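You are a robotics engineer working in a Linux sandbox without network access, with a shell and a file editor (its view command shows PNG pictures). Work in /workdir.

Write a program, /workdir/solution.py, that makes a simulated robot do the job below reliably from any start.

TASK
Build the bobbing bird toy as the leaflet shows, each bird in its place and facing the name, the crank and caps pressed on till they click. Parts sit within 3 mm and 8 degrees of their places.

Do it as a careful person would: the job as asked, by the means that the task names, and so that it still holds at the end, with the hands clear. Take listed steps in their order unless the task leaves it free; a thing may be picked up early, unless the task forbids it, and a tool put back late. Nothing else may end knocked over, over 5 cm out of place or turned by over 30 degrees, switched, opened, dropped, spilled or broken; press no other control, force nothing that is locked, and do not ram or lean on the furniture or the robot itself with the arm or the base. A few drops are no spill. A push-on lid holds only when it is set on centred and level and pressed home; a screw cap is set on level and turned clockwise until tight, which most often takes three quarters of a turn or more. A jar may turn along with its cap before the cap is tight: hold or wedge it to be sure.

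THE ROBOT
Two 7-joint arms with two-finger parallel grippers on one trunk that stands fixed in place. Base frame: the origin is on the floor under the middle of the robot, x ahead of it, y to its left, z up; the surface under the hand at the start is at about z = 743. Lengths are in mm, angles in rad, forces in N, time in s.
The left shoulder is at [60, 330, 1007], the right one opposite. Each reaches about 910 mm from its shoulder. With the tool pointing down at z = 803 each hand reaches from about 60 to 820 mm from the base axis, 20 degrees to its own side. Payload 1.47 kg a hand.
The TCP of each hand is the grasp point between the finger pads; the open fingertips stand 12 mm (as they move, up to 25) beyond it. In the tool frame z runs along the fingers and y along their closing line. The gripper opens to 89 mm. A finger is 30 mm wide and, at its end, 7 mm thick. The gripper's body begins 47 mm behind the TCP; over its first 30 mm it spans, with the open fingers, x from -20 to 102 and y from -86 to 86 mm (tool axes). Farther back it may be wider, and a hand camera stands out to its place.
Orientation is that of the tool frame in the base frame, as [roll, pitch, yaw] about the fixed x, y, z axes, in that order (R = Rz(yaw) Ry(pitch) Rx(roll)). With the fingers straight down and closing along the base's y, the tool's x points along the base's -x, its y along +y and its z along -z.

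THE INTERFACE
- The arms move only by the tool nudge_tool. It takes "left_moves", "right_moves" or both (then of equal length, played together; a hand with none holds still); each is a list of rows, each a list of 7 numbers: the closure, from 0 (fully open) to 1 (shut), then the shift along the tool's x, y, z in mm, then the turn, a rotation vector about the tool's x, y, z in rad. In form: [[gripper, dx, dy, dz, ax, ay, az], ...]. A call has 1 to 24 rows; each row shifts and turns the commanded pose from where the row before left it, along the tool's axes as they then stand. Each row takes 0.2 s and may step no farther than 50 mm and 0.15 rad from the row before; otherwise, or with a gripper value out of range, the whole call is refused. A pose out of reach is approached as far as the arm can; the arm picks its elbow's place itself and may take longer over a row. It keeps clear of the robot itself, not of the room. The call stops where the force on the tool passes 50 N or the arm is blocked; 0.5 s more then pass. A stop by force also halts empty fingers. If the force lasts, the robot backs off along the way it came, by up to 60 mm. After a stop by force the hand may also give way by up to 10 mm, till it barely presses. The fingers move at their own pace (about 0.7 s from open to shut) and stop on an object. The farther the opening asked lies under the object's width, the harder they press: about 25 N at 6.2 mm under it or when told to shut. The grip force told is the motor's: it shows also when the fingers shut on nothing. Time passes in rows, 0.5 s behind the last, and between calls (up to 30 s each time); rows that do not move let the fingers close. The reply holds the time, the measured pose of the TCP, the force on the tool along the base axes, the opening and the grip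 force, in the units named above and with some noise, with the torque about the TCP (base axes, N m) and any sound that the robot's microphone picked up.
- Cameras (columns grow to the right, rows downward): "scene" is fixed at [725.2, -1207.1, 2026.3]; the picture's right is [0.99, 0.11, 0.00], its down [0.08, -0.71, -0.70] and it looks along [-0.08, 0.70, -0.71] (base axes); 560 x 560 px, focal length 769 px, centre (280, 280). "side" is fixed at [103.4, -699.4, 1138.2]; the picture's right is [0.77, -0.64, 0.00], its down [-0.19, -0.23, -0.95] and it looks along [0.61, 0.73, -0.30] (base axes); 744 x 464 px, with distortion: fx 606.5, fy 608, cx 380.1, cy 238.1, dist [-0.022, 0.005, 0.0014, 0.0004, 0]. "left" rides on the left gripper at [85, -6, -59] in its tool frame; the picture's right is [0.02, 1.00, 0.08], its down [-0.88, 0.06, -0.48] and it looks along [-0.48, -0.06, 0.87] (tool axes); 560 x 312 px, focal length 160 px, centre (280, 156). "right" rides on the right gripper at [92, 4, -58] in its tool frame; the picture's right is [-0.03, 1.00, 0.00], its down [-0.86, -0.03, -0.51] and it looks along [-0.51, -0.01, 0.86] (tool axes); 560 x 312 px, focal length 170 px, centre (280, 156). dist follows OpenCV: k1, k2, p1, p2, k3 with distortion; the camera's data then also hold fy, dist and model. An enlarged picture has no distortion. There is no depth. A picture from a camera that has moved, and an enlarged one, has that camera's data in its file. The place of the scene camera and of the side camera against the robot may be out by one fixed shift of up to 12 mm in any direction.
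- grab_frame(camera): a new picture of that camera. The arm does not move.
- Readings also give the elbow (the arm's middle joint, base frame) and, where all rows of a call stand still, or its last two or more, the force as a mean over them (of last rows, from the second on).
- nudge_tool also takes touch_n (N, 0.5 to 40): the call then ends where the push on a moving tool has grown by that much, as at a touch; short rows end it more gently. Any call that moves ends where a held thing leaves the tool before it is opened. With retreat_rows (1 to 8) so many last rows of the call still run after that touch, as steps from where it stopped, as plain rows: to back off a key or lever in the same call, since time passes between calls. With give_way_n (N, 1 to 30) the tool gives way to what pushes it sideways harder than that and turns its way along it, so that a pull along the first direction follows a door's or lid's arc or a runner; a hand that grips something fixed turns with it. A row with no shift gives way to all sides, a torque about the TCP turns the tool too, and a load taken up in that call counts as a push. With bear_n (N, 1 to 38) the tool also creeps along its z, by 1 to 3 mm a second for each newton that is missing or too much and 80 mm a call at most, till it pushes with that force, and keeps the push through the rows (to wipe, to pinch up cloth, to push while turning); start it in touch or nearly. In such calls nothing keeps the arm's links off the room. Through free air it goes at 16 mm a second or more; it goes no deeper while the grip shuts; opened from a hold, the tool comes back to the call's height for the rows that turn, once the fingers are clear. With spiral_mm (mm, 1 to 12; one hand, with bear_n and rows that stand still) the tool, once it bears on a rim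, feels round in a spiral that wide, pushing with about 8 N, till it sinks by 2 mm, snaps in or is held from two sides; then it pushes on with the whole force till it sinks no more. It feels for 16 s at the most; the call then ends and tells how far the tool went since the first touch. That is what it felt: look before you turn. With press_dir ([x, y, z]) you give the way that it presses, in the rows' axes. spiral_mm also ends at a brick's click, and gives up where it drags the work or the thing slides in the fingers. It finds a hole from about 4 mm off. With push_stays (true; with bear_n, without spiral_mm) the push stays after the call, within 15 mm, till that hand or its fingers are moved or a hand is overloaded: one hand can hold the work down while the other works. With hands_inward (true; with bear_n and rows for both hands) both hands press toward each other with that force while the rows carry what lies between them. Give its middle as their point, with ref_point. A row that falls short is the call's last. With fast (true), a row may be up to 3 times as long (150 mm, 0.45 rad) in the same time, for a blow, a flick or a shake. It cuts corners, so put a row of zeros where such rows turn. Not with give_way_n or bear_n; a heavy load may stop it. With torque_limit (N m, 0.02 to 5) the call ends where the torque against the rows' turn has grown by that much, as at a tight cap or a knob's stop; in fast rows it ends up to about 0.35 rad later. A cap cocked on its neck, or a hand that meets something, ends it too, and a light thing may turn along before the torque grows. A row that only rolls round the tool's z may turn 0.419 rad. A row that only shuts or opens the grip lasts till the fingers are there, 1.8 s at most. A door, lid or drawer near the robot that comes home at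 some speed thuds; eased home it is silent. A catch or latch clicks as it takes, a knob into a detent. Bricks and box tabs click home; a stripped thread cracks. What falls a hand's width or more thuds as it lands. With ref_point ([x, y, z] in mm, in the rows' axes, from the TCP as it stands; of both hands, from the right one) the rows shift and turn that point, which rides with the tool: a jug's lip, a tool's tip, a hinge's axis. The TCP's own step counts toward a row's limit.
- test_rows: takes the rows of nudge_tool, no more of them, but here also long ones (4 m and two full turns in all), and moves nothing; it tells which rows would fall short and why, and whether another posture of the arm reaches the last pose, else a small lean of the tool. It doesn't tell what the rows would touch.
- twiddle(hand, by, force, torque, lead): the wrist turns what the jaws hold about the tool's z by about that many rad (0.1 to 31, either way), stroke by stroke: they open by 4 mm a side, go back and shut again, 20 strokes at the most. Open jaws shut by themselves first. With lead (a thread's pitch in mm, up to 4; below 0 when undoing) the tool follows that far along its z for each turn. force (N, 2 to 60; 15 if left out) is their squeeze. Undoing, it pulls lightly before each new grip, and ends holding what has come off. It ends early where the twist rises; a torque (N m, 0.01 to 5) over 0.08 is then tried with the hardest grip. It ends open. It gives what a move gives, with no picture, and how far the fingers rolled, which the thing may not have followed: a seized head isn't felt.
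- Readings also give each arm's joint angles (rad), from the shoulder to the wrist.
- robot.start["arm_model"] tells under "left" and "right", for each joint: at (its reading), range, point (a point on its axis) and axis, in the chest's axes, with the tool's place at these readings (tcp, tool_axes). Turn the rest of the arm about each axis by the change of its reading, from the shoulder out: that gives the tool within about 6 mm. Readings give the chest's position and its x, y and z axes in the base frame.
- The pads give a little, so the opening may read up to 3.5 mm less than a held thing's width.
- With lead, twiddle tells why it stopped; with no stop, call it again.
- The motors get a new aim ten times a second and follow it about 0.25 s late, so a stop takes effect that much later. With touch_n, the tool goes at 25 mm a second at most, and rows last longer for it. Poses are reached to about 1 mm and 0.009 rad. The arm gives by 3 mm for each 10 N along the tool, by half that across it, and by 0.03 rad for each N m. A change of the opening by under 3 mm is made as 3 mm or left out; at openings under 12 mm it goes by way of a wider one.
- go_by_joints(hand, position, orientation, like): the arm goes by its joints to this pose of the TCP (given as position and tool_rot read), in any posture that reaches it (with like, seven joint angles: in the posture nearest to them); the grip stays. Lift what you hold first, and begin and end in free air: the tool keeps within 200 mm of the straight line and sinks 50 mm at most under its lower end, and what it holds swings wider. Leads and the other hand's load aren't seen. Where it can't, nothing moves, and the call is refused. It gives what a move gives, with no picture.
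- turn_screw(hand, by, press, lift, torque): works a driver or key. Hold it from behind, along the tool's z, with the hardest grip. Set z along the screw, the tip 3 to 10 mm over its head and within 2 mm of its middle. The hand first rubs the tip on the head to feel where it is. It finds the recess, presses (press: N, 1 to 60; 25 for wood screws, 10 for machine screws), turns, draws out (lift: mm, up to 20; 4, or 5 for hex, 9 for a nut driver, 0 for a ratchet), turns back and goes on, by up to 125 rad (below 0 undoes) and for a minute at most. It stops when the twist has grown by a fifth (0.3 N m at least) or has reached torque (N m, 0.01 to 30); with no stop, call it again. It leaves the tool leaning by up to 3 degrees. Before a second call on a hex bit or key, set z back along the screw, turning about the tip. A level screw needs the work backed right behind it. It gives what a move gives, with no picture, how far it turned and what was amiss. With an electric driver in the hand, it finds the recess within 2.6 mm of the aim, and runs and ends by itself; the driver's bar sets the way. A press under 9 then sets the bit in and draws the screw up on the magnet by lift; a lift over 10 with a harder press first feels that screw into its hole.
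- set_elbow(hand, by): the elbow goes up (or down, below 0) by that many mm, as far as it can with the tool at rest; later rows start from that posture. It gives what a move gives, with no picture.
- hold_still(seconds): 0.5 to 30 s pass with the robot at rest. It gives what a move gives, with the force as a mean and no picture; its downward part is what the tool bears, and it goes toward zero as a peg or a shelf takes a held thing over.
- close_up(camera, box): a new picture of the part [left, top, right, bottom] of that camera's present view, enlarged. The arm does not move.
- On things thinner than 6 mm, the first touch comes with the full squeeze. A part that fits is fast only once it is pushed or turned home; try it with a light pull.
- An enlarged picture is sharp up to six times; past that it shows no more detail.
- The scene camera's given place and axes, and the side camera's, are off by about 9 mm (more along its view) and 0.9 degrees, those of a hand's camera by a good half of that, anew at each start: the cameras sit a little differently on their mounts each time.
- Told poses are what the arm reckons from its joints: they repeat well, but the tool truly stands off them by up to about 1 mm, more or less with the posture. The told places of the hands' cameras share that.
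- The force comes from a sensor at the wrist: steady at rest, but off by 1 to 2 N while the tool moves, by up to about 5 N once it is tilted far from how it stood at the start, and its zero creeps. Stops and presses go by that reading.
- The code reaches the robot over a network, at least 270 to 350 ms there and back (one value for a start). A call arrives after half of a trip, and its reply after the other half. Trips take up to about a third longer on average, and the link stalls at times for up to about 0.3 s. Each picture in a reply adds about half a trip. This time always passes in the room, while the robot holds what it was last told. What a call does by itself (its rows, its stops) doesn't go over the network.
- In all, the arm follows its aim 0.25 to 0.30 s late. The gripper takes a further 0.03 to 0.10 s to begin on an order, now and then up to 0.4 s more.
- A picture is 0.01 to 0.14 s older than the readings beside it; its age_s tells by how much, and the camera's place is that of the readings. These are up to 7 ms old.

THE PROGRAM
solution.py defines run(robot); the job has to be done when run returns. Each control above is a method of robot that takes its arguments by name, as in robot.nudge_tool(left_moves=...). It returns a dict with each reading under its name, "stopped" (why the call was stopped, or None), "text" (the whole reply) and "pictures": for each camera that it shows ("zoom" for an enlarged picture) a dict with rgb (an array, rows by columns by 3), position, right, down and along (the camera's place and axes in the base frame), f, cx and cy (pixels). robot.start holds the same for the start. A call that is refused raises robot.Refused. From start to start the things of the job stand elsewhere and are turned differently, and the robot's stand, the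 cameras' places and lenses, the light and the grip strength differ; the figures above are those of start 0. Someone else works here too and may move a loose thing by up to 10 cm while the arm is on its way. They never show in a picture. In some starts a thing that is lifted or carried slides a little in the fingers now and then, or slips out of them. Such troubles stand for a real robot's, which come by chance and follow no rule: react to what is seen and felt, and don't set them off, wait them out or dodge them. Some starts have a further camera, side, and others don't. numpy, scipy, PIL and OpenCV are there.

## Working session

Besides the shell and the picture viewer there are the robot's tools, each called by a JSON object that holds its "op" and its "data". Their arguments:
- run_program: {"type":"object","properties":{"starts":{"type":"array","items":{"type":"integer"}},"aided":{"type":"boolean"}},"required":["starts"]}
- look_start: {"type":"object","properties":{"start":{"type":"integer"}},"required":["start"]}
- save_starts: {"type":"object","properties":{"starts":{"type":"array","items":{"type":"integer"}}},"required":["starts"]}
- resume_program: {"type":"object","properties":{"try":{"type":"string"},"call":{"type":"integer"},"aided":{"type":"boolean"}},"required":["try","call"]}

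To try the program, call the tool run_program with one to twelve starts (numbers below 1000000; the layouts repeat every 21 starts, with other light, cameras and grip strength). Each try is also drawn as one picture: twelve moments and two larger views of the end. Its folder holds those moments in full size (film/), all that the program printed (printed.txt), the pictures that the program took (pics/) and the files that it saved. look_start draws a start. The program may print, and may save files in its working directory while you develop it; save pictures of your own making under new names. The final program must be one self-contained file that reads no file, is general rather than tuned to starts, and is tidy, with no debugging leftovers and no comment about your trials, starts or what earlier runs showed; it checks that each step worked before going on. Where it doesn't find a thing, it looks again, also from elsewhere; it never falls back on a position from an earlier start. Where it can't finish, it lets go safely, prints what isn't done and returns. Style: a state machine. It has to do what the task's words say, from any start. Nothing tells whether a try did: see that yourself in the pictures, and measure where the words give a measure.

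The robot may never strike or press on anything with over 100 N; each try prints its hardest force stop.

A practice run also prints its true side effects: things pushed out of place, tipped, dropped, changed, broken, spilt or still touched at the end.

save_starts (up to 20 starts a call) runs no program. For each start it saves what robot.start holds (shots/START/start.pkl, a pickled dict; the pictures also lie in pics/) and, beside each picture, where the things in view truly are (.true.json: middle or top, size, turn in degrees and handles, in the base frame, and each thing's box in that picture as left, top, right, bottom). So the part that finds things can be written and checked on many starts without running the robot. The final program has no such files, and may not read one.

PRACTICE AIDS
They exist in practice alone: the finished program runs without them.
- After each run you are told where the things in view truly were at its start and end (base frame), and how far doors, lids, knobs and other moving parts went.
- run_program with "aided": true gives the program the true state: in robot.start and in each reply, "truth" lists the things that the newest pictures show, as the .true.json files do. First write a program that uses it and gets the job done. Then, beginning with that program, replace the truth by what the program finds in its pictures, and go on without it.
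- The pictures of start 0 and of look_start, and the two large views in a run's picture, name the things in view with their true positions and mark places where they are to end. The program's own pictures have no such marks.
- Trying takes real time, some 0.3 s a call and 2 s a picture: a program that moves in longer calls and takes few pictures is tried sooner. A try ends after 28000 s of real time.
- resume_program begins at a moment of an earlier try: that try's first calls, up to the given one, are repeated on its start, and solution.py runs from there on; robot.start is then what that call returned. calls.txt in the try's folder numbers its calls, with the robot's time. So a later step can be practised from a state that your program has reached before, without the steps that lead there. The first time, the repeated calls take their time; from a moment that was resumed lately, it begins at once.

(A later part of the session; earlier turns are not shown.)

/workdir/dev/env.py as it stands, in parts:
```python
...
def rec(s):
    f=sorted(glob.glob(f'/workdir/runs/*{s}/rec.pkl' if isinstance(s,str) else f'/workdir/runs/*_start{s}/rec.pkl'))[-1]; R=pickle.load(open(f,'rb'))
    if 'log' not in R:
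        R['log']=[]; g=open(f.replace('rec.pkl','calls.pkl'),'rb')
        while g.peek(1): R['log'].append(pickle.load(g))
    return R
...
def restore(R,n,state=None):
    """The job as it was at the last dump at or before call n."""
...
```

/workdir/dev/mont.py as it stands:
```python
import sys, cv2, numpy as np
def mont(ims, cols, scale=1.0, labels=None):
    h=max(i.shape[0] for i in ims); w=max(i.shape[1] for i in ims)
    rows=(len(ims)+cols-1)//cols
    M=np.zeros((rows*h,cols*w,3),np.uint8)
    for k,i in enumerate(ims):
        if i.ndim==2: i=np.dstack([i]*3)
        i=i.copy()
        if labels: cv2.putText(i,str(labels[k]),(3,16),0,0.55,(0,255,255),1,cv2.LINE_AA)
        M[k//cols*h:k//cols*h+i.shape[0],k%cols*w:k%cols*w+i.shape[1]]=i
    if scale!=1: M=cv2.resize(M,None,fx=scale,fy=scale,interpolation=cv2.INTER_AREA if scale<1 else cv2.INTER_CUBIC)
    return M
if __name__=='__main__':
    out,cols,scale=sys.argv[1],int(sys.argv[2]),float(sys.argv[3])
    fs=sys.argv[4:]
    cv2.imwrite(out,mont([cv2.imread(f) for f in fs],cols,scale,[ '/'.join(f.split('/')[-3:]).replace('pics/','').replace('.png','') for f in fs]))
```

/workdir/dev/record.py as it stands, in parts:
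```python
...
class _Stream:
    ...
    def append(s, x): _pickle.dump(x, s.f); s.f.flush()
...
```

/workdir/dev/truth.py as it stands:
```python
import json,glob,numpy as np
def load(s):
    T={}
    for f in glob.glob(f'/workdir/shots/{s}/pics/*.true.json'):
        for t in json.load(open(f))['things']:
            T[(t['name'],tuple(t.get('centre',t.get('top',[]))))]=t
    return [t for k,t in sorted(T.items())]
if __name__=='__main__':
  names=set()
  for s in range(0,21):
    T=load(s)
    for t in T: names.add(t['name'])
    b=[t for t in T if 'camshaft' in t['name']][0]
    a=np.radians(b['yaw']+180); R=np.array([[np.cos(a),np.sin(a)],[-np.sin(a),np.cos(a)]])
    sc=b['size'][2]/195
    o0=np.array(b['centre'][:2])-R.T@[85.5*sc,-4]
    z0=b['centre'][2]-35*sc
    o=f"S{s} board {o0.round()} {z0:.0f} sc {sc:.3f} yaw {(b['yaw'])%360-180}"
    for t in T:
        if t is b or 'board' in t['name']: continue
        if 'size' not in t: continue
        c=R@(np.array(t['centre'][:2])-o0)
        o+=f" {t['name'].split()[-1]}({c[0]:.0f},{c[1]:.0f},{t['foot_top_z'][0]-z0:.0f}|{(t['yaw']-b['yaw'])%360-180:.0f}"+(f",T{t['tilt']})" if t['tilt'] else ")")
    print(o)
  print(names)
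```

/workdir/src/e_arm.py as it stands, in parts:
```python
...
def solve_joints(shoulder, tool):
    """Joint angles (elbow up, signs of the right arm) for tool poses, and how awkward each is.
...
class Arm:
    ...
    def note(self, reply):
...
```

```bash
cd /workdir && cat dev/show.sh; cat dev/record.py; cat dev/env.py; cat dev/mkresume.py; cat dev/synth.py; cat dev/ed.py
```

```text
# usage: show.sh run pattern-from [n lines] : compact log
awk "/$2/{p=1} p" /workdir/runs/$1/log.txt | grep -v "${4:-^XXX}" | cut -c1-190 | sed 's/  */ /g; s/\[ /[/g; s/ \]/]/g' | head -${3:-40}


import pickle as _pickle, time as _time, traceback as _tb
import resource as _res
class _Stream:
    def __init__(s): s.f = open('calls.pkl', 'wb')
    def append(s, x): _pickle.dump(x, s.f); s.f.flush()
class _Rec:
    def __init__(s, robot):
        s._r = robot; s.start = robot.start; s.Refused = robot.Refused; s.log = _Stream(); s.f = open('log.txt', 'w'); s.t = 0; s.n = 0
    def __getattr__(s, name):
        def call(**kw):
            s.n += 1
            try: r = getattr(s._r, name)(**kw)
            except s._r.Refused as e:
                s.log.append((name, kw, str(e))); s.f.write(f'{s.n} {name} REFUSED {e}\n'); raise
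            c = dict(r); c['pictures'] = {k: {**v, 'rgb': cv2.imencode('.png', np.asarray(v['rgb'], np.uint8), [cv2.IMWRITE_PNG_COMPRESSION, 1])[1]} for k, v in r.get('pictures', {}).items()}
            s.log.append((name, kw, c))
            if 'left_position' in r:
                s.t = r['time_s']; h = kw.get('hand') or ('left' if 'left_moves' in kw else 'right')
                o = {k: v for k, v in kw.items() if k not in ('hand', 'position', 'orientation', 'like', 'left_moves', 'right_moves', 'press_dir')}
                extra = {k: str(v)[:90] for k, v in r.items() if not k.startswith(('left', 'right', 'chest', 'time_s', 'text', 'pictures', 'truth')) and v}
                s.f.write(f"  [{s.n}] {s.t:.0f}s {name[:5]} {h[0]} {np.round(r[h+'_position'],1).tolist()} F{np.round(r[h+'_ft_force'],1).tolist()} gap {r[h+'_finger_gap']} {o or ''} {extra or ''}\n"); s.f.flush()
            return r
        return call
_run = run
_REC = None
def LOG(*a):
    if _REC: _REC.f.write(f'[{_REC.n}] ' + ' '.join(str(np.round(x, 2)) if isinstance(x, (np.ndarray, float)) else str(x) for x in a) + '\n'); _REC.f.flush()
KEEP = {}
def run(robot):
    global _REC
    np.set_printoptions(suppress=True, linewidth=200)
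    _REC = _Rec(robot); t0 = _time.time()
    try: _run(_REC)
    except Exception: LOG(_tb.format_exc()); print(_tb.format_exc()[-900:])
    finally:
        print('sim %.0f s, real %.0f s, cpu %.0f s, calls %d, peak %d MB' % (_REC.t, _time.time() - t0, _time.process_time(), _REC.n, _res.getrusage(_res.RUSAGE_SELF).ru_maxrss // 1024))
        _pickle.dump(dict(start=_REC.start, keep=KEEP), open('rec.pkl', 'wb'))
def SHOW(pictures, shape, pose, screens=()):
    for j, pic in enumerate(pictures):
        k = 2 if pic.size[0] < 600 else 1
        im = cv2.resize((np.clip((pic.rgb[:, :, ::-1] / np.float32(255)) ** 0.8, 0, 1) * 255).astype(np.uint8), None, fx=k, fy=k, interpolation=cv2.INTER_CUBIC)
        P = (Outline(pic, shape, pose, screens).pixels + .5) * k - .5
        for p in P: cv2.circle(im, (int(p[0] * 16), int(p[1] * 16)), 20, (255, 255, 0), -1, cv2.LINE_AA, 4)
        if len(P):
            a = np.maximum(P.min(0) - 90, 0).astype(int); b = (P.max(0) + 90).astype(int); im = im[a[1]:b[1], a[0]:b[0]]
        _REC.shown = getattr(_REC, '__dict__').get('shown', 0) + 1; cv2.imwrite(f's{_REC.n:03d}_{_REC.shown:03d}.jpg', im)
def DUMP(job, state):
    if state.name not in ('PLAN', 'GRASP', 'CARRY', 'LINE_UP', 'INSERT', 'RECOVER', 'CHECK', 'INSPECT', 'PRESS', 'FIND_PARTS', 'SET_DOWN'): return
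    b = job.bench; idx = lambda p: None if p is None else b.parts.index(p)
    KEEP[_REC.n, state.name] = _pickle.loads(_pickle.dumps(dict(board=b.board, scale=b.scale, parts=[(p.kind, p.paint if p.kind == 'bird' else None, p.pose, p.in_hand) for p in b.parts],
        arms=[(a.mount, a.told_mount, a.mat_tint, a.closure, idx(a.load), a.shoulder, a.lens.f) for a in b.arms], goal=job.goal,
        steps=job.steps and [(s.name, idx(s.part), s.loose) for s in job.steps], step=job.step and job.steps.index(job.step),
        hold=job.hold and (job.hold.cost, idx(job.hold.part), b.arms.index(job.hold.arm), *job.hold[3:]))))
def TEST(step): return step.name == 'red bird' and _REC.start['left_position'][0] % 1 < 0.35
import sys,pickle,time,glob,json,os
sys.path.insert(0,'/workdir/dev')
from mont import mont
import truth
for f in sorted(glob.glob('/workdir/src/*.py')): exec(compile(open(f).read(),f,'exec'))
np.set_printoptions(suppress=True,precision=2,linewidth=200)
def LOG(*a): print(*[np.round(x,2) if isinstance(x,(np.ndarray,float)) else x for x in a])
KEEP={}
def dec(d): return dict(d,rgb=cv2.imdecode(d['rgb'],1))
def rec(s):
    f=sorted(glob.glob(f'/workdir/runs/*{s}/rec.pkl' if isinstance(s,str) else f'/workdir/runs/*_start{s}/rec.pkl'))[-1]; R=pickle.load(open(f,'rb'))
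    if 'log' not in R:
        R['log']=[]; g=open(f.replace('rec.pkl','calls.pkl'),'rb')
        while g.peek(1): R['log'].append(pickle.load(g))
    return R
def bgr(p): return (np.clip((p.rgb[:,:,::-1]/255)**0.8,0,1)*255).astype(np.uint8)
def draw(pic,items,k=2,crop=True,size=None):
    im=cv2.resize(bgr(pic),None,fx=k,fy=k,interpolation=cv2.INTER_CUBIC); allp=[]
    for shape,pose in items:
        o=Outline(pic,shape,pose,[i for i in items if i[1] is not pose]); P=(o.pixels+.5)*k-.5; allp.append(P)
        for p in P: cv2.circle(im,(int(p[0]*16),int(p[1]*16)),12,(255,255,0),-1,cv2.LINE_AA,4)
    P=np.vstack(allp if crop is True or not crop else allp[:crop])
    if crop and len(P):
        a=np.maximum(P.min(0)-25*k,0).astype(int); b=(P.max(0)+25*k).astype(int); im=im[a[1]:b[1],a[0]:b[0]]
    if size:
        f=min(size[0]/im.shape[1],size[1]/im.shape[0]); im=cv2.resize(im,None,fx=f,fy=f,interpolation=cv2.INTER_AREA)
    return im
def euler(T): return np.degrees(Rotation.from_matrix(T[:3,:3]).as_euler('xyz'))
def true_board(s):
    T=truth.load(s%21 if s>39 else s); sh=[t for t in T if 'camshaft' in t['name']][0]; cr=[t for t in T if 'crank' in t['name']][0]; f=[t for t in T if 'frame' in t['name']][0]
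    sc=sh['size'][2]/200; b=[t for t in T if 'project board' in t['name']]
    yaw=(b[0]['yaw']+45)%90-45 if b else cr['yaw'] if s%21!=18 else 4
    B=turn(Z*np.radians(yaw)); B[:3,3]=np.array(sh['centre'])-B[:3,:3]@[88*sc,-4,0]
    if b: B[:2,3]=b[0]['centre'][:2]
    B[2,3]=f['foot_top_z'][0]
    return B,sc,T
def load_views(s,fixes=None):
    R=rec(s); K=R['keep']
    class Rb: start=R['start']
    bench=Bench(Rb); out=[]
    if fixes is not None:
        for a,f in zip(bench.arms,fixes): a.set_mount(a.mount@f)
    for tag,side,d in K['pics']:
        a=bench.arms[side=='right']; p=Picture(dec(d),d['tool']@a.mount,[(a.hand(88)[0],d['tool'])]); p.tag=tag; p.side=side; out.append(p)
    return bench,K,out
def SHOW(*a): pass
def DUMP(*a): pass
def TEST(*a): return False
class Replay:
    """Plays a recorded run back to the program, call by call."""
    class Refused(Exception): pass
    def __init__(s,R,n=0): s.R=R; s.start=R['start']; s.n=n
    def __getattr__(s,name):
        def call(**kw):
            nm,k,r=s.R['log'][s.n]; s.n+=1
            assert nm==name,(s.n,nm,name)
            if isinstance(r,str): raise s.Refused(r)
            return dict(r,pictures={c:dec(v) for c,v in r['pictures'].items()})
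        return call
def restore(R,n,state=None):
    """The job as it was at the last dump at or before call n."""
    key=[k for k in R['keep'] if k[0]<=n and state in(None,k[1])][-1]; K=R['keep'][key]
    job=Job(Replay(R,key[0])); b=job.bench; b.set_board(K['board'],K['scale']); b.parts=[]
    for kind,paint,pose,ih in K['parts']:
        p=Part(kind,b.scale,paint); p.pose,p.in_hand,p.taken=pose,ih,ih; b.parts.append(p)
    job.frame=b.parts[0]; P=lambda i:None if i is None else b.parts[i]
    last=[r for _,_,r in R['log'][:key[0]] if not isinstance(r,str) and 'left_position' in r][-1]
    for a,(m,tm,tint,cl,load,*_) in zip(b.arms,K['arms']): a.set_mount(m); a.mat_tint=tint; a.closure=cl; a.load=P(load); a.note(last); a.aim=a.pose
    if K['steps']:
        inv_names={v:k for k,v in BIRD_NAMES.items()}
        job.steps=building_steps(job.frame,[inv_names[s[0]] for s in K['steps'][-3:]],b.scale)
        for s,(_,i,l) in zip(job.steps,K['steps']): s.part=P(i); s.loose=l
        job.step=None if K['step'] is None else job.steps[K['step']]
    if K['hold']: h=K['hold']; job.hold=Hold(h[0],P(h[1]),b.arms[h[2]],*h[3:])
    job.goal=K['goal']; return job
def views(R,job,a,b):
    """The mosaics taken in calls a..b."""
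    out=[]; n=a-1; log=R['log']
    while n<min(b,len(log)):
        if log[n][0]!='close_up': n+=1; continue
        last=[r for _,_,r in log[:n] if not isinstance(r,str) and 'left_position' in r][-1]
        side=log[n][1]['camera']; arm=job.bench.arms[side=='right']; m=n+1; B=lambda i:np.array(log[i][1]['box'])
        while m<len(log) and log[m][0]=='close_up' and log[m][1]['camera']==side and abs((B(m)[2]-B(m)[0])-(B(n)[2]-B(n)[0]))<1e-6 and (abs(B(m)[0]-B(m-1)[2])<1e-6 or abs(B(m)[1]-B(m-1)[3])<1e-6): m+=1
        shots=[dec(log[i][2]['pictures']['zoom']) for i in range(n,m)]; w=sum(abs(B(i)[1]-B(n)[1])<1e-6 for i in range(n,m))
        tool=camera_pose(shots[0])@inv(arm.told_mount)
        p=Picture({**shots[0],'rgb':np.vstack([np.hstack([s['rgb'] for s in shots[k:k+w]]) for k in range(0,len(shots),w)])},tool@arm.mount,[(arm.hand(last[side+'_finger_gap'])[0],tool)],arm.mat_tint)
        p.n=m; p.tiles=m-n; p.side=side; p.tool=tool; out.append(p); n=m
    return out
"""usage: mkresume.py RUN CALL STATE [extra.py]: builds solution.py that goes on from a dumped state."""
import sys,base64,zlib,subprocess
exec(open('/workdir/dev/env.py').read())
R=rec(sys.argv[1]); n=int(sys.argv[2]); state=sys.argv[3]
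key=[k for k in R['keep'] if k[0]<=n and state==k[1]][-1]; print(key)
st=dict(R['start']); st['pictures']={k:dict(v,rgb=np.zeros_like(np.asarray(v['rgb'],np.uint8))) for k,v in st['pictures'].items() if k in('left','right')}
blob=base64.b64encode(zlib.compress(pickle.dumps((st,R['keep'][key])))).decode()
code='''
import base64 as _b64, zlib as _zl
_ST, _K = _pickle.loads(_zl.decompress(_b64.b64decode("%s")))
def _resumed(robot):
    now = robot.start; robot.start = _ST; K = _K
    job = Job(robot); b = job.bench; b.set_board(K['board'], K['scale']); b.parts = []
    for kind, paint, pose, ih in K['parts']:
        p = Part(kind, b.scale, paint); p.pose, p.in_hand, p.taken = pose, ih, ih; b.parts.append(p)
    job.frame = b.parts[0]; P = lambda i: None if i is None else b.parts[i]
    for a, (m, tm, tint, cl, load, *_) in zip(b.arms, K['arms']):
        a.set_mount(m); a.mat_tint = tint; a.closure = cl; a.load = P(load); a.note(now); a.aim = a.pose
    names = {v: k for k, v in BIRD_NAMES.items()}
    job.steps = building_steps(job.frame, [names[s[0]] for s in K['steps'][-3:]], b.scale)
    for s, (_, i, l) in zip(job.steps, K['steps']): s.part = P(i); s.loose = l
    job.step = None if K['step'] is None else job.steps[K['step']]
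    if K['hold']:
        h = K['hold']; job.hold = Hold(h[0], P(h[1]), b.arms[h[2]], *h[3:]); job.lookout = job.hold.arm.pose
    job.goal = K['goal']
    return job
def _run(robot): _resumed(robot).run(State.%s)
'''%(blob,state)
os.makedirs('/tmp/x',exist_ok=True); open('/tmp/x/resume.py','w').write(code)
subprocess.run(['sh','/workdir/dev/build.sh','/tmp/x/resume.py',*sys.argv[4:]])
exec(open('/workdir/dev/env.py').read())
class Rb: start=pickle.load(open('/workdir/shots/0/start.pkl','rb')); Refused=KeyError
def LOG(*a): pass
def lie(part,board,x,y,yaw,under=None,z=None,bench=None):
    p=part.lying(part.undersides[0] if under is None else np.array(under,float))[0]
    p=board@shift(x,y,0)@turn(Z*np.radians(yaw))@p
    if z is None: z=bench.floor.height(apply(p,part.shape.skin)).max()-board[2,3]
    return shift(0,0,z)@p
def layout(seed,fallen=0.0,wild=0.0):
    g=np.random.default_rng(seed); U=g.uniform; job=Job(Rb); job.seed=seed; b=job.bench; k=U(.945,1.02)
    yaw=U(-7,11); B=shift(U(604,690),U(-85,60)+max(yaw,0)*9,U(742,762))@turn(Z*np.radians(yaw)); b.set_board(B,k)
    job.frame=Part('frame',k); b.parts=[job.frame]+[Part(n,k) for n in('deck','camshaft')]+[Part('bird',k,p) for p in BIRD_NAMES]+[Part(n,k) for n in('crank','rod','rod','rod','cap','cap')]
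    fr,deck,shaft,b1,b2,b3,crank,r1,r2,r3,c1,c2=b.parts
    def put(part,f):
        for _ in range(200):
            p=lie(part,B,*f(),bench=b); sk=apply(p,part.shape.skin)
            if Terrain(0,b.bodies()).height(sk,4).max()==0: part.pose=p; return
        raise SystemExit('no room')
    shaft.pose=B@shift(88.2*k,0.5*k,23.5*k)@turn(Z*np.pi*(g.random()>.75))@frames(0.,X,-Y)@turn(Z*(U(0,6.28)*(seed%10==9)))
    crank.pose=lie(crank,B,-68*k,-206*k,0,z=0)
    for r,y in zip((r1,r2,r3),(193,241,289)): r.pose=lie(r,B,73.2*k,y*k,0,z=0)
    flip=g.random()<.25
    put(fr,lambda:(U(-67,2),U(-45,110) if flip else U(-35,26),(90 if flip else -90)+np.clip(g.normal(0,13),-28,28)))
    put(deck,lambda:(U(-200,-98),U(20,255),U(0,360)))
    def under(p): return p.undersides[g.integers(1,len(p.undersides))] if g.random()<fallen else None
    for p in(b1,b2,b3): put(p,lambda:(U(-57,149),U(-368,-139),U(0,360),under(p)))
    r=(r1,r2,r3)[g.integers(3)]; y=apply(inv(B),r.pose[:3,3])[1]; r.pose=None; put(r,lambda:(U(42,50),y+U(-15,15),U(0,360)))
    put(c1,lambda:(U(-50,100),U(-10,365),U(0,360),X if g.random()<.1 else under(c1)))
    put(c2,lambda:(U(100,156)*k,U(30,330),U(0,360),under(c2)))
    for p in (shaft,crank,r1,deck,b1,c1):
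        if g.random()<wild:
            p.pose=None; put(p,lambda:(U(-150,130),U(-330,330),U(0,360),under(p)))
    job.steps=building_steps(fr,list(g.permutation(list(BIRD_NAMES))),k)
    return job
def snap(job,p):
    h=job.bench.terrain().heights-job.bench.board[2,3]; im=cv2.applyColorMap(np.uint8(np.clip((h+15)*1.8,0,255)),cv2.COLORMAP_TURBO)
    c=apply(p.pose,p.shape.centre)[:2]-Terrain.ORIGIN; cv2.circle(im,(int(c[1]),int(c[0])),int(p.shape.radius+6),(255,255,255),2)
    cv2.imwrite(f'/tmp/x/fail{job.seed}.png',im[250:900,300:1400][::-1,::-1])
def simulate(job):
    b=job.bench; o=''; ok=True
    while True:
        t=time.time()
        try: st=job.plan()
        except Trouble as e:
            if job.count('troubles')<1: o+='!'; continue
            st=State.FINISH
        if st==State.INSPECT: return ok,o
        s=job.step
        if st==State.FINISH:
            p=[p for p in job.spare() if p.name==s.name][0]; H=Holds(b,p,s); ok=False
            o+=f' FAIL({s.name} at {apply(p.pose,p.shape.centre)[:2].round()} b{apply(inv(b.board)@p.pose,p.shape.centre)[:2].round()} up{p.pose[2,:3].round(1)} take {H.taking.min():.1f} seat {H.seating.min():.1f})'; snap(job,p); s.part=p; p.pose=s.seat; continue
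        h=job.hold; dt=time.time()-t
        if h.set_down is None: s.part=h.part; h.part.pose=s.seat; o+=f' {s.name[:3]}'
        elif h.part is job.frame: o+=f' SLIDE{(h.set_down-job.frame.pose)[:2,3].round()}{57.3*rotvec(h.set_down@inv(job.frame.pose))[2]:.0f}'; job.shift_part(job.frame,h.set_down)
        else:
            p=h.part; p.pose=h.set_down; o+=f' *{p.name[:3]}'
            if p.kind=='deck' and .3<abs(p.pose[2,2])<.9: p.pose=turn(swing(p.pose[:3,2]*np.sign(p.pose[2,2]),Z),apply(p.pose,p.shape.centre))@p.pose; o+='/'
            dz=apply(p.pose,p.shape.corners)[:,2].min()-b.board[2,3]
            if p.kind!='camshaft' and abs(dz)>1: p.pose=shift(0,0,-dz)@p.pose; o+='v'
        if os.environ.get('V'): print(h.part.name,h.arm.side,round(h.cost,1),h.tool[:3,2],h.part.pose[:3,3],h.part.pose[2,:3])
        if b.cramped: o+='~'
        if dt>15: o+=f'({dt:.0f}s)'
if __name__=='__main__':
    a,c=map(int,sys.argv[1:3]); fallen,wild=map(float,sys.argv[3:5])
    for s in map(int,sys.argv[5:]) if sys.argv[5:] else range(a,c):
        t=time.time(); job=layout(s,fallen,wild); B=job.bench.board[:2,3].round(); ok,o=simulate(job); print(s,B,'ok' if ok else 'BAD',' '.join(o.split()),'%.0fs'%(time.time()-t),flush=True)
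def sub(f,a,b,n=1):
    f='/workdir/'+f; s=open(f).read(); assert s.count(a)>=1,(f,a); assert n!=1 or s.count(a)==1,(f,a,s.count(a)); open(f,'w').write(s.replace(a,b))
def between(f,a,b,new):
    f='/workdir/'+f; s=open(f).read(); i=s.index(a); j=s.index(b,i) if b else len(s); open(f,'w').write(s[:i]+new+s[j:])
```

```bash
cd /workdir && grep -n "GREMLIN cap" -A70 runs/015_start33/log.txt | cut -c1-330 | head -110
```

```text
490:[372] GREMLIN cap [692.49 134.69 871.26]
491-  [373] 758s nudge l [692.2, 129.3, 902.2] F[-0.3, 0.6, 0.3] gap 24.4  {'heard': 'thud'}
492-  [374] 760s nudge l [692.2, 129.2, 902.3] F[-0.4, 0.5, 0.4] gap 0.0  
493-[374] TROUBLE gremlin drop
494-[374] == RECOVER
495-  [375] 762s nudge l [693.1, 129.3, 952.5] F[-0.3, 0.6, 0.1] gap 0.0  
496-  [376] 764s nudge r [429.8, -358.5, 1061.9] F[0.8, 0.2, -0.3] gap 88.8  
497-  [377] 765s nudge l [693.1, 129.2, 952.2] F[-0.3, 0.4, 0.4] gap 88.8  
498-  [378] 767s go_by l [672.0, 225.8, 1015.3] F[0.6, 0.9, 0.0] gap 88.8  
499-  [381] 771s go_by l [597.7, 257.4, 976.1] F[0.4, 0.1, 0.0] gap 88.8  
500-  [384] 774s go_by l [650.3, 105.7, 1035.0] F[-0.4, 0.5, -0.1] gap 88.8  
501-[386] refit frame 0.9 [-0.8 -0.5 -0. ] [0.   0.   0.07]
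502-[386] refit rod 0.87 [-0.75  0.94 -0.6 ] [-0.11  0.13  0.38]
503-[386] refit rod 0.87 [ 1.87  1.48 -0.04] [-0.06 -0.08  0.15]
504-[386] refit rod 0.89 [ 2.18  1.1  -0.64] [-0.21  0.17 -0.13]
505-[386] refit cap 0.97 [-1.14  0.37 -0.59] [-1.11  4.76 -5.94]
506-[386] refit cap 0.13 [-1.99  0.35 -3.15] [-14.5    8.6    1.39]
507-[386] found cap 0.91 [676.84 178.51 770.52] [ 0. -0. -1.] [ 0.08 -1.    0.  ]
508-[386] == PLAN
509-[386] hold cap 4.31 False left [  1.     0.08   0.     0.    -0.    -1.   676.67 180.65 790.62] [ -0.87   0.5    0.   569.66 214.29 770.52]
510-[386] == APPROACH
511-  [387] 787s nudge l [650.3, 105.9, 1035.1] F[-0.4, 0.3, -0.4] gap 28.1  
512-  [388] 790s go_by l [676.6, 180.5, 859.9] F[0.1, 0.1, -0.2] gap 28.1  
513-[389] refit cap 0.97 [ 0.19 -0.51 -0.  ] [ 0.    0.   -0.87]
514-[389] == GRASP
515-  [390] 795s nudge l [676.9, 179.3, 790.0] F[-0.2, 0.4, 0.0] gap 28.1 {'touch_n': 5} 
516-[390] grasp [ 0.84  0.05 -0.62]
517-  [391] 796s nudge l [676.8, 179.4, 790.1] F[-0.1, 0.5, 0.0] gap 17.0  
518-  [392] 798s nudge l [676.8, 179.5, 860.7] F[-0.2, 0.5, -0.2] gap 17.0  
519-[393] in hand cap 1.0 -0.5 [-0.06  0.19 -0.17] [-0.19  0.53  0.04] 
520-[393] == SET_DOWN
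521-  [394] 803s go_by l [562.6, 218.6, 860.2] F[-0.2, 0.6, 0.0] gap 17.0  
522-[395] in hand cap 1.0 -0.5 [-0.15  0.18 -0.06] [-0.22  0.59 -0.01] 
523-  [396] 808s nudge l [562.5, 218.4, 790.0] F[-0.4, 0.6, 0.6] gap 17.0 {'touch_n': 4} {'stopped': 'stopped in row 19 (left hand): the force on the tool changed by as much as was asked; the ', 'stopped in row 19 (left hand)': 'the force on the tool changed by as much as was asked; the commanded pose now lies on the '}
524-  [397] 809s nudge l [561.5, 218.6, 789.8] F[-0.3, 0.6, 0.3] gap 17.0  
525-  [398] 811s nudge l [561.6, 218.6, 789.9] F[-0.1, 0.5, 0.2] gap 27.4  
526-  [399] 813s nudge l [560.7, 218.7, 859.3] F[-0.4, 0.3, -0.2] gap 27.4  
527-[400] refit cap 0.99 [-0.96  0.38 -0.  ] [-0.   -0.    0.09]
528-[400] == PLAN
529-[400] hold cap 2.08 False left [ -0.5   -0.87   0.     0.66  -0.38  -0.64 554.31 222.96 792.51] False
530-[400] == APPROACH
531-  [401] 816s nudge l [560.7, 218.6, 859.5] F[-0.3, 0.4, -0.1] gap 27.4  
532-  [402] 819s go_by l [554.4, 222.5, 862.0] F[0.5, 0.3, -0.2] gap 27.4  
533-[403] refit cap 1.0 [-0.81 -0.47 -0.  ] [-0. -0. -0.]
534-[403] == GRASP
535-  [404] 824s nudge l [554.1, 221.9, 791.8] F[0.6, 0.6, -0.1] gap 27.4 {'touch_n': 5} 
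536-[404] grasp [ 0.02 -0.21 -1.08]
537-  [405] 825s nudge l [553.9, 221.9, 791.4] F[0.6, 0.3, -0.4] gap 17.0  
538-  [406] 828s nudge l [553.8, 223.1, 861.3] F[0.5, 0.5, -0.3] gap 17.0  
539-[407] in hand cap 0.99 -0.5 [-0.25  0.12  0.06] [-0.25  0.68 -0.25] 
540-[407] == CARRY
541-[407] vantage [0. 0. 0.]
542-  [408] 830s nudge l [554.2, 223.1, 921.0] F[0.8, 0.4, -0.3] gap 17.0  
543-409 go_by_joints REFUSED it found no way there; nothing moved
544-410 go_by_joints REFUSED it found no way there; nothing moved
545-411 go_by_joints REFUSED it found no way there; nothing moved
546-[411] TROUBLE the left arm: it found no way there; nothing moved
547-[411] == RECOVER
548-  [412] 836s nudge l [421.1, 251.8, 969.5] F[0.8, 0.6, -0.5] gap 17.0  
549-  [413] 837s nudge r [430.0, -358.5, 1061.8] F[0.8, 0.5, 0.3] gap 88.8  
550-[413] TROUBLE no free way for the left hand
551-[413] == RECOVER
552-  [414] 840s nudge l [420.2, 251.6, 1018.8] F[0.3, 0.5, -0.3] gap 17.0  
553-  [415] 841s nudge r [430.0, -358.5, 1061.8] F[0.8, 0.8, -0.1] gap 88.8  
554-[415] TROUBLE no free way for the left hand
555-[415] == RECOVER
556-  [416] 842s nudge l [418.9, 251.8, 1017.5] F[0.5, 0.5, -0.4] gap 17.0  
557-  [417] 843s nudge r [430.0, -358.5, 1061.8] F[0.6, 0.2, 0.2] gap 88.8  
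558-[417] TROUBLE no free way for the left hand
559-[417] == RECOVER
560-  [418] 844s nudge l [417.9, 252.0, 1016.6] F[0.7, 0.3, -0.3] gap 17.0  
```

```bash
cd /workdir && cat > /tmp/t1.py <<'E'
exec(open('/workdir/dev/env.py').read())
for run,ns in (('015_start33',range(402,415)),):
    R=rec(run); job=restore(R,407,'CARRY'); a=job.bench.arms[0]
    for n in ns:
        nm,kw,r=R['log'][n-1]
        if nm=='close_up': continue
        if nm=='go_by_joints': print(n,'ask',np.round(kw['position']),np.round(kw['like'],2))
        if isinstance(r,str): print('  refused'); continue
        a.note(r); j,s=solve_joints(a.shoulder,a.pose); print(n,nm,a.pose[:3,3],np.array(r['left_joint angles']),'model',j*a.mirror,round(float(s),2))
print(R['start']['arm_model']['left']['range'])
E
python /tmp/t1.py; grep -n "GREMLIN rod" -A60 runs/015_start39/log.txt | cut -c1-200 | head -70
```

```text
402 ask [554. 223. 863.] [-0.09  0.28 -0.    2.58 -0.8  -0.66  0.26]
402 go_by_joints [554.4 222.5 862. ] [-0.13  0.29  0.04  2.58 -0.81 -0.65  0.26] model [-0.1   0.29 -0.    2.57 -0.82 -0.66  0.27] 0.0
404 nudge_tool [554.1 221.9 791.8] [-0.05  0.54  0.    2.55 -0.6  -0.83  0.04] model [-0.05  0.54 -0.    2.55 -0.6  -0.83  0.04] 0.09
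405 nudge_tool [553.9 221.9 791.4] [-0.05  0.54  0.    2.55 -0.6  -0.83  0.04] model [-0.05  0.54 -0.    2.55 -0.6  -0.83  0.04] 0.09
406 nudge_tool [553.8 223.1 861.3] [-0.14  0.29  0.04  2.58 -0.79 -0.66  0.24] model [-0.09  0.29 -0.    2.58 -0.81 -0.66  0.26] 0.0
408 nudge_tool [554.2 223.1 921. ] [-0.24  0.12  0.1   2.51 -1.16 -0.53  0.62] model [-0.14  0.11 -0.    2.51 -1.16 -0.54  0.63] 0.18
409 ask [618. -80. 921.] [ 0.83  0.72 -0.    1.29 -0.79  1.12 -1.41]
  refused
410 ask [682. 106. 902.] [ 0.34  0.42 -0.    1.9  -0.93  0.28 -0.38]
  refused
411 ask [638. 180. 906.] [ 0.17  0.25 -0.    2.3  -0.44 -0.16 -0.43]
  refused
412 nudge_tool [421.1 251.8 969.5] [-0.36 -0.39 -0.03  2.78 -1.73 -0.65  1.08] model [ 0.28 -0.76  0.    2.95  1.11  0.21 -1.43] 17.62
413 nudge_tool [421.4 251.6 969.4] [-0.36 -0.39 -0.03  2.78 -1.73 -0.65  1.08] model [ 0.28 -0.76  0.    2.95  1.11  0.21 -1.44] 17.84
414 nudge_tool [ 420.2  251.6 1018.8] [-0.42 -0.47  0.06  2.62 -1.98 -0.73  1.44] model [ 0.22 -0.89  0.    2.92  0.73  0.35 -1.11] 20.69
[[-3.05433, 3.05433], [-2.02458, 2.05949], [-3.05433, 3.05433], [-0.05236, 3.15905], [-3.05433, 3.05433], [-1.65806, 3.10669], [-3.05433, 3.05433]]
333:[235] GREMLIN rod [647.4  174.09 884.8 ]
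334-  [236] 450s nudge l [646.8, 172.8, 948.3] F[-0.2, -0.2, -0.1] gap 17.6  {'heard': 'thud'}
335-  [237] 451s nudge l [646.8, 172.8, 948.3] F[-0.1, -0.2, -0.2] gap 0.0  
336-[237] TROUBLE gremlin drop
337-[237] == RECOVER
338-  [238] 454s nudge l [646.9, 172.8, 998.1] F[-0.5, 0.1, -0.6] gap 0.0  
339-  [239] 455s nudge r [429.8, -334.8, 1055.9] F[-0.5, 0.2, 0.7] gap 26.9  
340-  [240] 457s nudge l [646.8, 172.9, 997.9] F[-0.5, 0.1, -0.4] gap 88.4  
341-  [241] 458s nudge l [646.8, 173.0, 1001.0] F[-0.2, 0.1, -0.3] gap 88.4  
342-  [242] 460s go_by l [517.1, 281.6, 1001.6] F[-0.3, 0.1, -0.4] gap 88.4  
343-  [243] 463s nudge l [517.8, 281.3, 961.9] F[-0.4, -0.1, -0.4] gap 88.4 {'touch_n': 10} 
344-  [246] 467s go_by l [630.8, 214.9, 1024.9] F[-0.3, 0.4, -0.3] gap 88.4  
345-  [249] 471s go_by l [565.6, 85.5, 995.3] F[-0.2, -0.1, -0.3] gap 88.4  
346-[251] refit frame 0.72 [-0.72  1.84  0.  ] [ 0.    0.   -0.38]
347-[251] refit rod 0.18 [ 2.34 -5.   -3.4 ] [  8.49 -12.29  -3.82]
348-[251] refit rod 0.85 [ 0.71 -0.76 -0.67] [-0.17 -0.09  0.26]
349-[251] refit rod 0.82 [ 0.69 -0.44 -0.42] [ 0.26 -0.43  0.82]
350-[251] found rod 0.83 [652.17 135.57 759.85] [ 0.06  0.02 -1.  ] [-0.15  0.99  0.01]
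351-[251] == PLAN
352-[251] hold rod 0.02 False left [  0.15  -0.99  -0.01   0.     0.01  -1.   698.39 206.18 818.08] False
353-[251] == APPROACH
354-  [252] 479s nudge l [565.7, 85.8, 995.3] F[-0.2, -0.1, -0.6] gap 19.5  
355-  [253] 482s go_by l [698.5, 206.0, 887.7] F[-0.6, 0.4, -0.2] gap 19.5  
356-[254] refit rod 0.92 [-0.42 -0.09  0.  ] [-0.   -0.   -0.11]
357-[254] == GRASP
358-  [255] 486s nudge l [697.1, 206.1, 818.0] F[-0.5, -0.1, -0.5] gap 19.5 {'touch_n': 5} 
359-[255] grasp [ 0.86  0.14 -0.08]
360-  [256] 488s nudge l [697.2, 205.7, 818.4] F[-0.5, -1.1, -0.5] gap 9.7  
361-  [257] 490s nudge l [697.5, 206.6, 888.9] F[-0.5, 0.1, -0.1] gap 9.7  
362-[258] in hand rod 0.91 0.2 [ 0.26 -0.22  0.35] [-0.43 -0.21 -0.21] 
363-[258] == CARRY
364-[258] vantage [0. 0. 0.]
365-  [259] 493s nudge l [696.6, 206.9, 948.8] F[-0.6, -0.3, 0.4] gap 9.7  
366-  [260] 495s go_by l [582.4, 26.0, 949.3] F[-0.7, 0.2, -0.1] gap 9.7  
367-  [261] 497s nudge l [582.2, 26.0, 924.7] F[-0.4, 0.0, -0.3] gap 9.7 {'touch_n': 10} 
368-[261] == LINE_UP
369-[262] in hand rod 0.88 0.2 [ 0.29 -0.2   0.38] [-0.19 -0.1  -0.16] 
370-[263] refit frame 0.89 [ 0.91 -1.73 -0.  ] [ 0.29 -0.43  0.26]
371-[264] refit deck 0.88 [-0.08  0.02  0.08] [0.01 0.01 0.08]
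372-[264] host [ 0.09 -0.49 -0.71]
373-[264] == INSERT
374-  [265] 500s nudge l [582.4, 23.5, 907.3] F[-0.3, 0.3, -0.2] gap 9.7  
375-[265] settle [-0.35 -0.05 -0.  ] [ 1.41  3.25 -2.53]
376-  [266] 503s nudge l [583.1, 23.6, 880.0] F[-0.5, -0.2, 0.7] gap 9.7 {'touch_n': 5} {'stopped': 'stopped in row 12 (left hand): the force on the tool changed by as much as was asked; the ', 'stopp
377-[266] short rod -0.41 [ 0.72  0.14 -0.4 ] MISS 0 1.5 left F [-0.5 -0.2  0.7]
378-[266] seated rod 0 [ 0.72  0.14 -0.4 ]
379-[266] == RELEASE
380-  [267] 505s nudge l [583.1, 23.6, 880.1] F[-0.4, -0.2, 0.2] gap 9.7  
381-  [268] 506s nudge l [583.1, 23.6, 880.0] F[-0.4, -0.1, 0.0] gap 19.5  
382-  [269] 508s nudge l [583.0, 23.9, 949.8] F[-0.6, 0.2, -0.5] gap 19.5  
383-[270] refit frame 0.89 [ 0.21  0.39 -0.41] [-0.18  0.3  -0.01]
384-[271] refit rod 0.9 [0.07 0.26 0.59] [ 0.41 -2.37 -0.18]
385-[271] check rod [0.66 0.51 0.13]
386-[271] == PLAN
387-[271] == PLAN
388-[271] hold rod 0.09 False left [ -0.1    1.     0.01  -0.     0.01  -1.   701.83 158.84 817.63] False
389-[271] == APPROACH
390-  [272] 514s nudge l [583.1, 23.9, 949.5] F[-0.5, 0.2, -0.1] gap 19.5  
391-  [273] 519s go_by l [702.3, 159.1, 887.5] F[-0.7, -0.5, 0.1] gap 19.5  
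392-[274] refit rod 0.95 [ 0.92 -0.34  0.  ] [-0.    0.    0.24]
393-[274] == GRASP
```

```bash
cd /workdir && grep -n "REFUSED" -B14 runs/015_start39/log.txt | cut -c1-200 | head -50; grep -c REFUSED runs/01[2-5]_*/log.txt
```

```text
446-  [306] 585s nudge l [588.7, 224.3, 853.8] F[-0.9, 0.1, -0.6] gap 19.5  
447-  [307] 586s nudge l [587.6, 223.2, 873.5] F[-0.6, -0.1, -0.1] gap 19.5  
448-  [308] 590s go_by l [565.3, 219.5, 873.0] F[-0.2, 0.2, -0.8] gap 19.5  
449-  [309] 591s nudge l [565.2, 219.3, 852.7] F[-0.3, 0.5, -0.8] gap 19.5 {'touch_n': 10} 
450-[310] refit rod 0.98 [-0.49 -1.56  0.  ] [-0.    0.   -0.17]
451-[310] == GRASP
452-  [311] 596s nudge l [564.6, 218.5, 783.4] F[-0.4, 0.4, -0.3] gap 19.5 {'touch_n': 5} 
453-[311] grasp [-0.69  0.45 -0.19]
454-  [312] 598s nudge l [564.3, 218.4, 783.2] F[-0.5, 0.3, -0.1] gap 9.7  
455-  [313] 600s nudge l [564.5, 218.4, 853.6] F[-0.3, 0.3, -0.3] gap 9.7  
456-[314] in hand rod 0.96 0.2 [ 0.2  -0.18 -0.01] [-0.34  0.08  0.91] 
457-[314] == CARRY
458-[314] vantage [-90.  30.   0.]
459-  [315] 603s nudge l [565.1, 219.0, 953.8] F[-0.5, 0.5, -0.1] gap 9.7  
460:316 go_by_joints REFUSED it found no way there; nothing moved
461:317 go_by_joints REFUSED it found no way there; nothing moved
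462:318 go_by_joints REFUSED it found no way there; nothing moved
463-[318] TROUBLE the left arm: it found no way there; nothing moved
464-[318] == RECOVER
465-  [319] 607s nudge l [560.5, 220.2, 1004.1] F[-0.6, 0.3, -0.7] gap 9.7  
466-  [320] 608s nudge r [429.2, -335.4, 1056.1] F[-0.6, -0.1, 0.7] gap 26.9  
467:321 go_by_joints REFUSED it found no way there; nothing moved
468:322 go_by_joints REFUSED it found no way there; nothing moved
469:323 go_by_joints REFUSED it found no way there; nothing moved
470-[323] TROUBLE the left arm: it found no way there; nothing moved
471-[323] == RECOVER
472-  [324] 610s nudge l [560.6, 220.4, 1004.2] F[-0.7, 0.4, -0.4] gap 9.7  
473-  [325] 611s nudge r [428.9, -336.4, 1055.8] F[-0.5, -0.1, 0.7] gap 26.9  
474:326 go_by_joints REFUSED it found no way there; nothing moved
475:327 go_by_joints REFUSED it found no way there; nothing moved
476:328 go_by_joints REFUSED it found no way there; nothing moved
477-[328] TROUBLE the left arm: it found no way there; nothing moved
478-[328] == RECOVER
479-  [329] 614s nudge l [560.8, 221.5, 1004.7] F[-0.7, 0.1, -0.6] gap 9.7  
480-  [330] 615s nudge r [428.2, -337.1, 1055.5] F[-0.7, 0.2, 0.8] gap 26.9  
481:331 go_by_joints REFUSED it found no way there; nothing moved
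482:332 go_by_joints REFUSED it found no way there; nothing moved
483:333 go_by_joints REFUSED it found no way there; nothing moved
484-[333] TROUBLE the left arm: it found no way there; nothing moved
485-[333] == RECOVER
486-  [334] 617s nudge l [561.3, 222.3, 1004.9] F[-0.5, 0.1, -0.5] gap 9.7  
487-  [335] 618s nudge r [428.1, -337.9, 1054.7] F[-0.6, 0.1, 0.7] gap 26.9  
488:336 go_by_joints REFUSED it found no way there; nothing moved
489:337 go_by_joints REFUSED it found no way there; nothing moved
490:338 go_by_joints REFUSED it found no way there; nothing moved
491-[338] TROUBLE the left arm: it found no way there; nothing moved
492-[338] == RECOVER
493-  [339] 621s nudge l [561.3, 222.3, 1005.0] F[-0.5, 0.1, -0.4] gap 9.7  
494-  [340] 622s nudge r [428.1, -337.8, 1054.8] F[-0.6, 0.2, 0.6] gap 26.9  
495:341 go_by_joints REFUSED it found no way there; nothing moved
runs/012_start0/log.txt:5
runs/012_start1/log.txt:2
runs/012_start12/log.txt:2
runs/012_start14/log.txt:7
runs/012_start23/log.txt:3
runs/012_start26/log.txt:0
runs/014_start22/log.txt:0
runs/014_start24/log.txt:1
runs/014_start27/log.txt:0
runs/014_start29/log.txt:0
runs/014_start30/log.txt:0
runs/014_start33/log.txt:0
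runs/014_start35/log.txt:0
runs/014_start44/log.txt:0
runs/015_start32/log.txt:0
runs/015_start33/log.txt:5
runs/015_start34/log.txt:1
runs/015_start36/log.txt:1
runs/015_start37/log.txt:0
runs/015_start38/log.txt:2
runs/015_start39/log.txt:29
runs/015_start40/log.txt:3
```

```bash
cd /workdir && cat > /tmp/t2.py <<'E'
exec(open('/workdir/dev/env.py').read())
rows=[]
for d in sorted(glob.glob('/workdir/runs/01[0-5]_start*')):
    try: R=rec(os.path.basename(d))
    except Exception as e: print(d,e); continue
    last=R['start']
    for n,(nm,kw,r) in enumerate(R['log']):
        if nm=='go_by_joints':
            h=kw['hand']; m=np.array([-1,1]*3+[-1]) if h=='left' else np.ones(7)
            rows.append((os.path.basename(d),n+1,h,np.array(last[h+'_joint angles'])*m,np.array(kw['like'])*m,np.array(last[h+'_position']),np.array(kw['position']),r if isinstance(r,str) else None, None if isinstance(r,str) else np.array(r[h+'_joint angles'])*m))
        if not isinstance(r,str) and 'left_position' in r: last=r
pickle.dump(rows,open('/tmp/x/gbj.pkl','wb'))
print(len(rows))
seen=set()
for r in rows:
    if r[7]:
        k=(r[0],tuple(r[3].round(1)),tuple(r[4].round(1)))
        if k in seen: continue
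        seen.add(k); print(r[0],r[1],r[2][0],r[3],'->',r[4],r[5].round(),r[6].round(),r[7][:60])
E
python /tmp/t2.py | sed 's/  */ /g; s/\[ /[/g'
```

```text
1955
011_start28 471 r [0.26 0.98 -0.02 0.8 0.19 1.4 1.37] -> [0.58 0.65 0. 1.25 -0.11 1.1 -2.51] [720. -118. 889.] [639. 24. 938.] it found no way there; nothing moved
011_start31 295 r [0.05 0.97 0. 0.78 0.56 1.32 1.3 ] -> [0.83 0.73 0. 1.25 -0.49 0.75 -2.48] [775. -174. 938.] [608. 187. 938.] it found no way there; nothing moved
011_start31 296 r [0.05 0.97 0. 0.78 0.56 1.32 1.3 ] -> [0.44 0.85 0. 1.02 0.03 1.04 -0.59] [775. -174. 938.] [724. -9. 913.] it found no way there; nothing moved
011_start31 299 r [0.43 0.85 0.01 1.01 0.03 1.04 -0.59] -> [0.83 0.73 0. 1.25 -0.49 0.75 -2.48] [725. -10. 914.] [608. 187. 938.] it found no way there; nothing moved
012_start0 434 l [-0.08 0.73 -0. 1.2 -0.56 1.15 -1.56] -> [-0.78 0.79 0. 1.17 0.43 0.78 2.26] [732. 169. 926.] [638. -168. 926.] it found no way there; nothing moved
012_start0 435 l [-0.08 0.73 -0. 1.2 -0.56 1.15 -1.56] -> [-0.43 0.76 0. 1.19 -0.07 0.97 0.35] [732. 169. 926.] [707. 21. 904.] it found no way there; nothing moved
012_start0 438 l [-0.42 0.77 -0.02 1.18 -0.05 0.97 0.35] -> [-0.78 0.79 0. 1.17 0.43 0.78 2.26] [707. 21. 905.] [638. -168. 926.] it found no way there; nothing moved
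012_start0 517 l [-0.71 0.77 -0.12 1.1 0.5 0.89 2.27] -> [-0. -0.54 -0. 2.36 -0.23 1.12 -2.28] [638. -168. 969.] [430. 285. 1054.] it found no way there; nothing moved
012_start0 518 l [-0.71 0.77 -0.12 1.1 0.5 0.89 2.27] -> [-0.41 0.11 0. 1.73 0.12 1. 0. ] [638. -168. 969.] [600. 116. 1062.] it found no way there; nothing moved
012_start1 271 l [-0.66 0.37 -0.01 1.87 0.75 0.89 -0.21] -> [0.32 -0.48 -0. 2.33 -0.29 1.17 -1.94] [575. 54. 897.] [430. 393. 1043.] it found no way there; nothing moved
012_start1 314 l [-0.64 0.5 0.01 1.57 0.33 1.18 0.15] -> [0.32 -0.48 -0. 2.33 -0.29 1.17 -1.94] [565. 42. 900.] [430. 393. 1043.] it found no way there; nothing moved
012_start12 97 r [-0.24 -0.52 0.01 2.31 0.28 1.2 2.04] -> [0.94 0.81 0. 0.93 -0.55 1.53 0.91] [430. -360. 1062.] [546. 120. 973.] it found no way there; nothing moved
012_start12 99 r [0.36 0.15 0. 1.62 -0.14 1.36 1.48] -> [0.94 0.81 0. 0.93 -0.55 1.53 0.91] [564. -174. 1055.] [546. 120. 973.] it found no way there; nothing moved
012_start14 277 r [-0.16 -0.53 0. 2.38 0.27 1.12 2.1 ] -> [0.56 0.39 0. 2.03 -0.96 0.47 0.02] [430. -339. 1042.] [584. -47. 846.] it found no way there; nothing moved
012_start14 293 r [0.52 0.29 0.06 2.02 -0.85 0.56 -0.1 ] -> [-0.16 -0.52 -0. 2.38 0.27 1.13 2.1 ] [583. -46. 896.] [430. -339. 1042.] it found no way there; nothing moved
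012_start14 307 r [-0.17 -0.52 0.01 2.38 0.27 1.13 2.09] -> [0.57 0.37 0. 2.06 -1.14 0.46 0.2 ] [430. -339. 1042.] [578. -47. 845.] it found no way there; nothing moved
012_start14 323 r [0.54 0.27 0.05 2.07 -1.01 0.53 0.04] -> [0.33 0.14 0. 2.51 1.27 -0.31 -2.38] [577. -46. 896.] [542. -315. 857.] it found no way there; nothing moved
012_start14 325 r [0.48 0.21 -0.02 2.29 0.18 0.11 -1.2 ] -> [0.33 0.14 0. 2.51 1.27 -0.31 -2.38] [576. -84. 882.] [542. -315. 857.] it found no way there; nothing moved
012_start14 327 r [0.14 0.17 0.04 2.42 -0.51 -0.11 -0.74] -> [0.33 0.14 0. 2.51 1.27 -0.31 -2.38] [588. -182. 879.] [542. -315. 857.] it found no way there; nothing moved
012_start14 330 r [-0.24 0.04 0.49 2.42 -0.11 0.04 -1.08] -> [-0.29 0.18 0. 2.5 -1.27 -0.34 -0.38] [589. -182. 929.] [542. -319. 848.] it found no way there; nothing moved
012_start23 220 l [-0.69 0.21 -0.03 2.06 0.76 0.83 0.12] -> [0.17 -0.52 -0. 2.35 -0.27 1.15 -2.1 ] [522. 46. 906.] [430. 340. 1051.] it found no way there; nothing moved
014_start24 358 r [0.17 0.81 -0.05 1.21 0.16 0.99 2.44] -> [0.51 0.49 0. 1.53 -0.1 0.96 -2.64] [750. -214. 861.] [626. -29. 930.] it found no way there; nothing moved
015_start33 409 l [0.24 0.12 -0.1 2.51 1.16 -0.53 -0.62] -> [-0.83 0.72 0. 1.29 0.79 1.12 1.41] [554. 223. 921.] [618. -80. 921.] it found no way there; nothing moved
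015_start33 410 l [0.24 0.12 -0.1 2.51 1.16 -0.53 -0.62] -> [-0.34 0.42 0. 1.9 0.93 0.28 0.38] [554. 223. 921.] [682. 106. 902.] it found no way there; nothing moved
015_start33 411 l [0.24 0.12 -0.1 2.51 1.16 -0.53 -0.62] -> [-0.17 0.25 0. 2.3 0.44 -0.16 0.43] [554. 223. 921.] [638. 180. 906.] it found no way there; nothing moved
015_start33 428 l [0.42 -0.48 -0.04 2.65 1.97 -0.73 -1.41] -> [-0.87 0.63 0. 1.63 0.94 1.2 -2.17] [414. 253. 1014.] [555. -5. 862.] it found no way there; nothing moved
015_start33 429 l [0.42 -0.48 -0.04 2.65 1.97 -0.73 -1.41] -> [-0.24 0.08 0. 2.12 1.38 0.24 -1.87] [414. 253. 1014.] [639. 168. 999.] it found no way there; nothing moved
015_start34 418 r [0.07 0.56 0.05 1.78 1.06 0.52 -1.68] -> [0.17 0.81 0. 1.2 0.95 1.22 1.29] [711. -202. 848.] [705. -51. 923.] it found no way there; nothing moved
015_start36 489 r [-0.12 0.46 0.08 2.25 -0.96 -0.72 0.38] -> [0.26 0.72 0. 1.21 -0.37 1.62 -0.73] [631. -175. 906.] [623. -274. 905.] it found no way there; nothing moved
015_start38 543 r [0.53 0.38 -0.01 2.23 1.43 -0.87 -0.62] -> [0.65 0.28 0. 1.86 0.3 0.54 2.55] [593. -297. 933.] [559. 71. 965.] it found no way there; nothing moved
015_start38 544 r [0.53 0.38 -0.01 2.23 1.43 -0.87 -0.62] -> [0.55 0.32 0. 2.09 0.6 -0.17 1.23] [593. -297. 933.] [652. -44. 956.] it found no way there; nothing moved
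015_start39 316 l [-0.68 0.22 0.02 2.4 -1.28 -0.81 0.58] -> [-0.54 0.14 0. 2.02 -0.64 0.8 -1.72] [565. 219. 954.] [496. -18. 954.] it found no way there; nothing moved
015_start39 317 l [-0.68 0.22 0.02 2.4 -1.28 -0.81 0.58] -> [-0.29 0.24 0. 2.13 -1.33 0.21 -2.53] [565. 219. 954.] [586. 47. 936.] it found no way there; nothing moved
015_start39 318 l [-0.68 0.22 0.02 2.4 -1.28 -0.81 0.58] -> [-0.47 0.23 0. 2.27 -1.29 -0.3 -1. ] [565. 219. 954.] [609. 206. 906.] it found no way there; nothing moved
015_start39 321 l [-0.69 0.1 0.02 2.33 -1.48 -0.78 0.84] -> [0.06 -0.54 -0. 2.35 -0.25 1.14 -2.21] [561. 220. 1004.] [430. 305. 1056.] it found no way there; nothing moved
015_start39 322 l [-0.69 0.1 0.02 2.33 -1.48 -0.78 0.84] -> [-0.35 -0.19 -0. 2.26 -0.55 0.2 -0.33] [561. 220. 1004.] [590. 187. 1072.] it found no way there; nothing moved
015_start39 323 l [-0.69 0.1 0.02 2.33 -1.48 -0.78 0.84] -> [-0.51 -0.05 -0. 2.31 -0.99 -0.29 0.22] [561. 220. 1004.] [616. 159. 1070.] it found no way there; nothing moved
015_start39 343 l [-0.69 0.1 0.02 2.33 -1.48 -0.78 0.85] -> [-0.5 -0.05 -0. 2.31 -0.99 -0.29 0.22] [561. 222. 1005.] [616. 160. 1071.] it found no way there; nothing moved
015_start39 361 l [-0.68 0.1 0.02 2.33 -1.47 -0.78 0.84] -> [-0.51 0.1 0. 2.1 0.63 1.02 1.21] [562. 223. 1005.] [527. 185. 927.] it found no way there; nothing moved
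015_start39 362 l [-0.68 0.1 0.02 2.33 -1.47 -0.78 0.84] -> [-0.65 0.12 0. 2.14 -0.03 0.16 1.48] [562. 223. 1005.] [570. 13. 974.] it found no way there; nothing moved
015_start40 447 r [-0.16 -0.52 0.01 2.37 0.28 1.13 2.1 ] -> [1.12 1.14 0. 0.92 -1.16 0.99 1.78] [433. -334. 1043.] [533. 299. 841.] it found no way there; nothing moved
015_start40 449 r [0.48 0.31 -0. 1.64 -0.44 1.05 1.94] -> [1.12 1.14 0. 0.92 -1.16 0.99 1.78] [627. -117. 994.] [533. 299. 841.] it found no way there; nothing moved
015_start40 451 r [0.79 0.72 0.02 1.28 -0.81 1.03 1.86] -> [1.12 1.14 0. 0.92 -1.16 0.99 1.78] [638. 88. 929.] [533. 299. 841.] it found no way there; nothing moved
```

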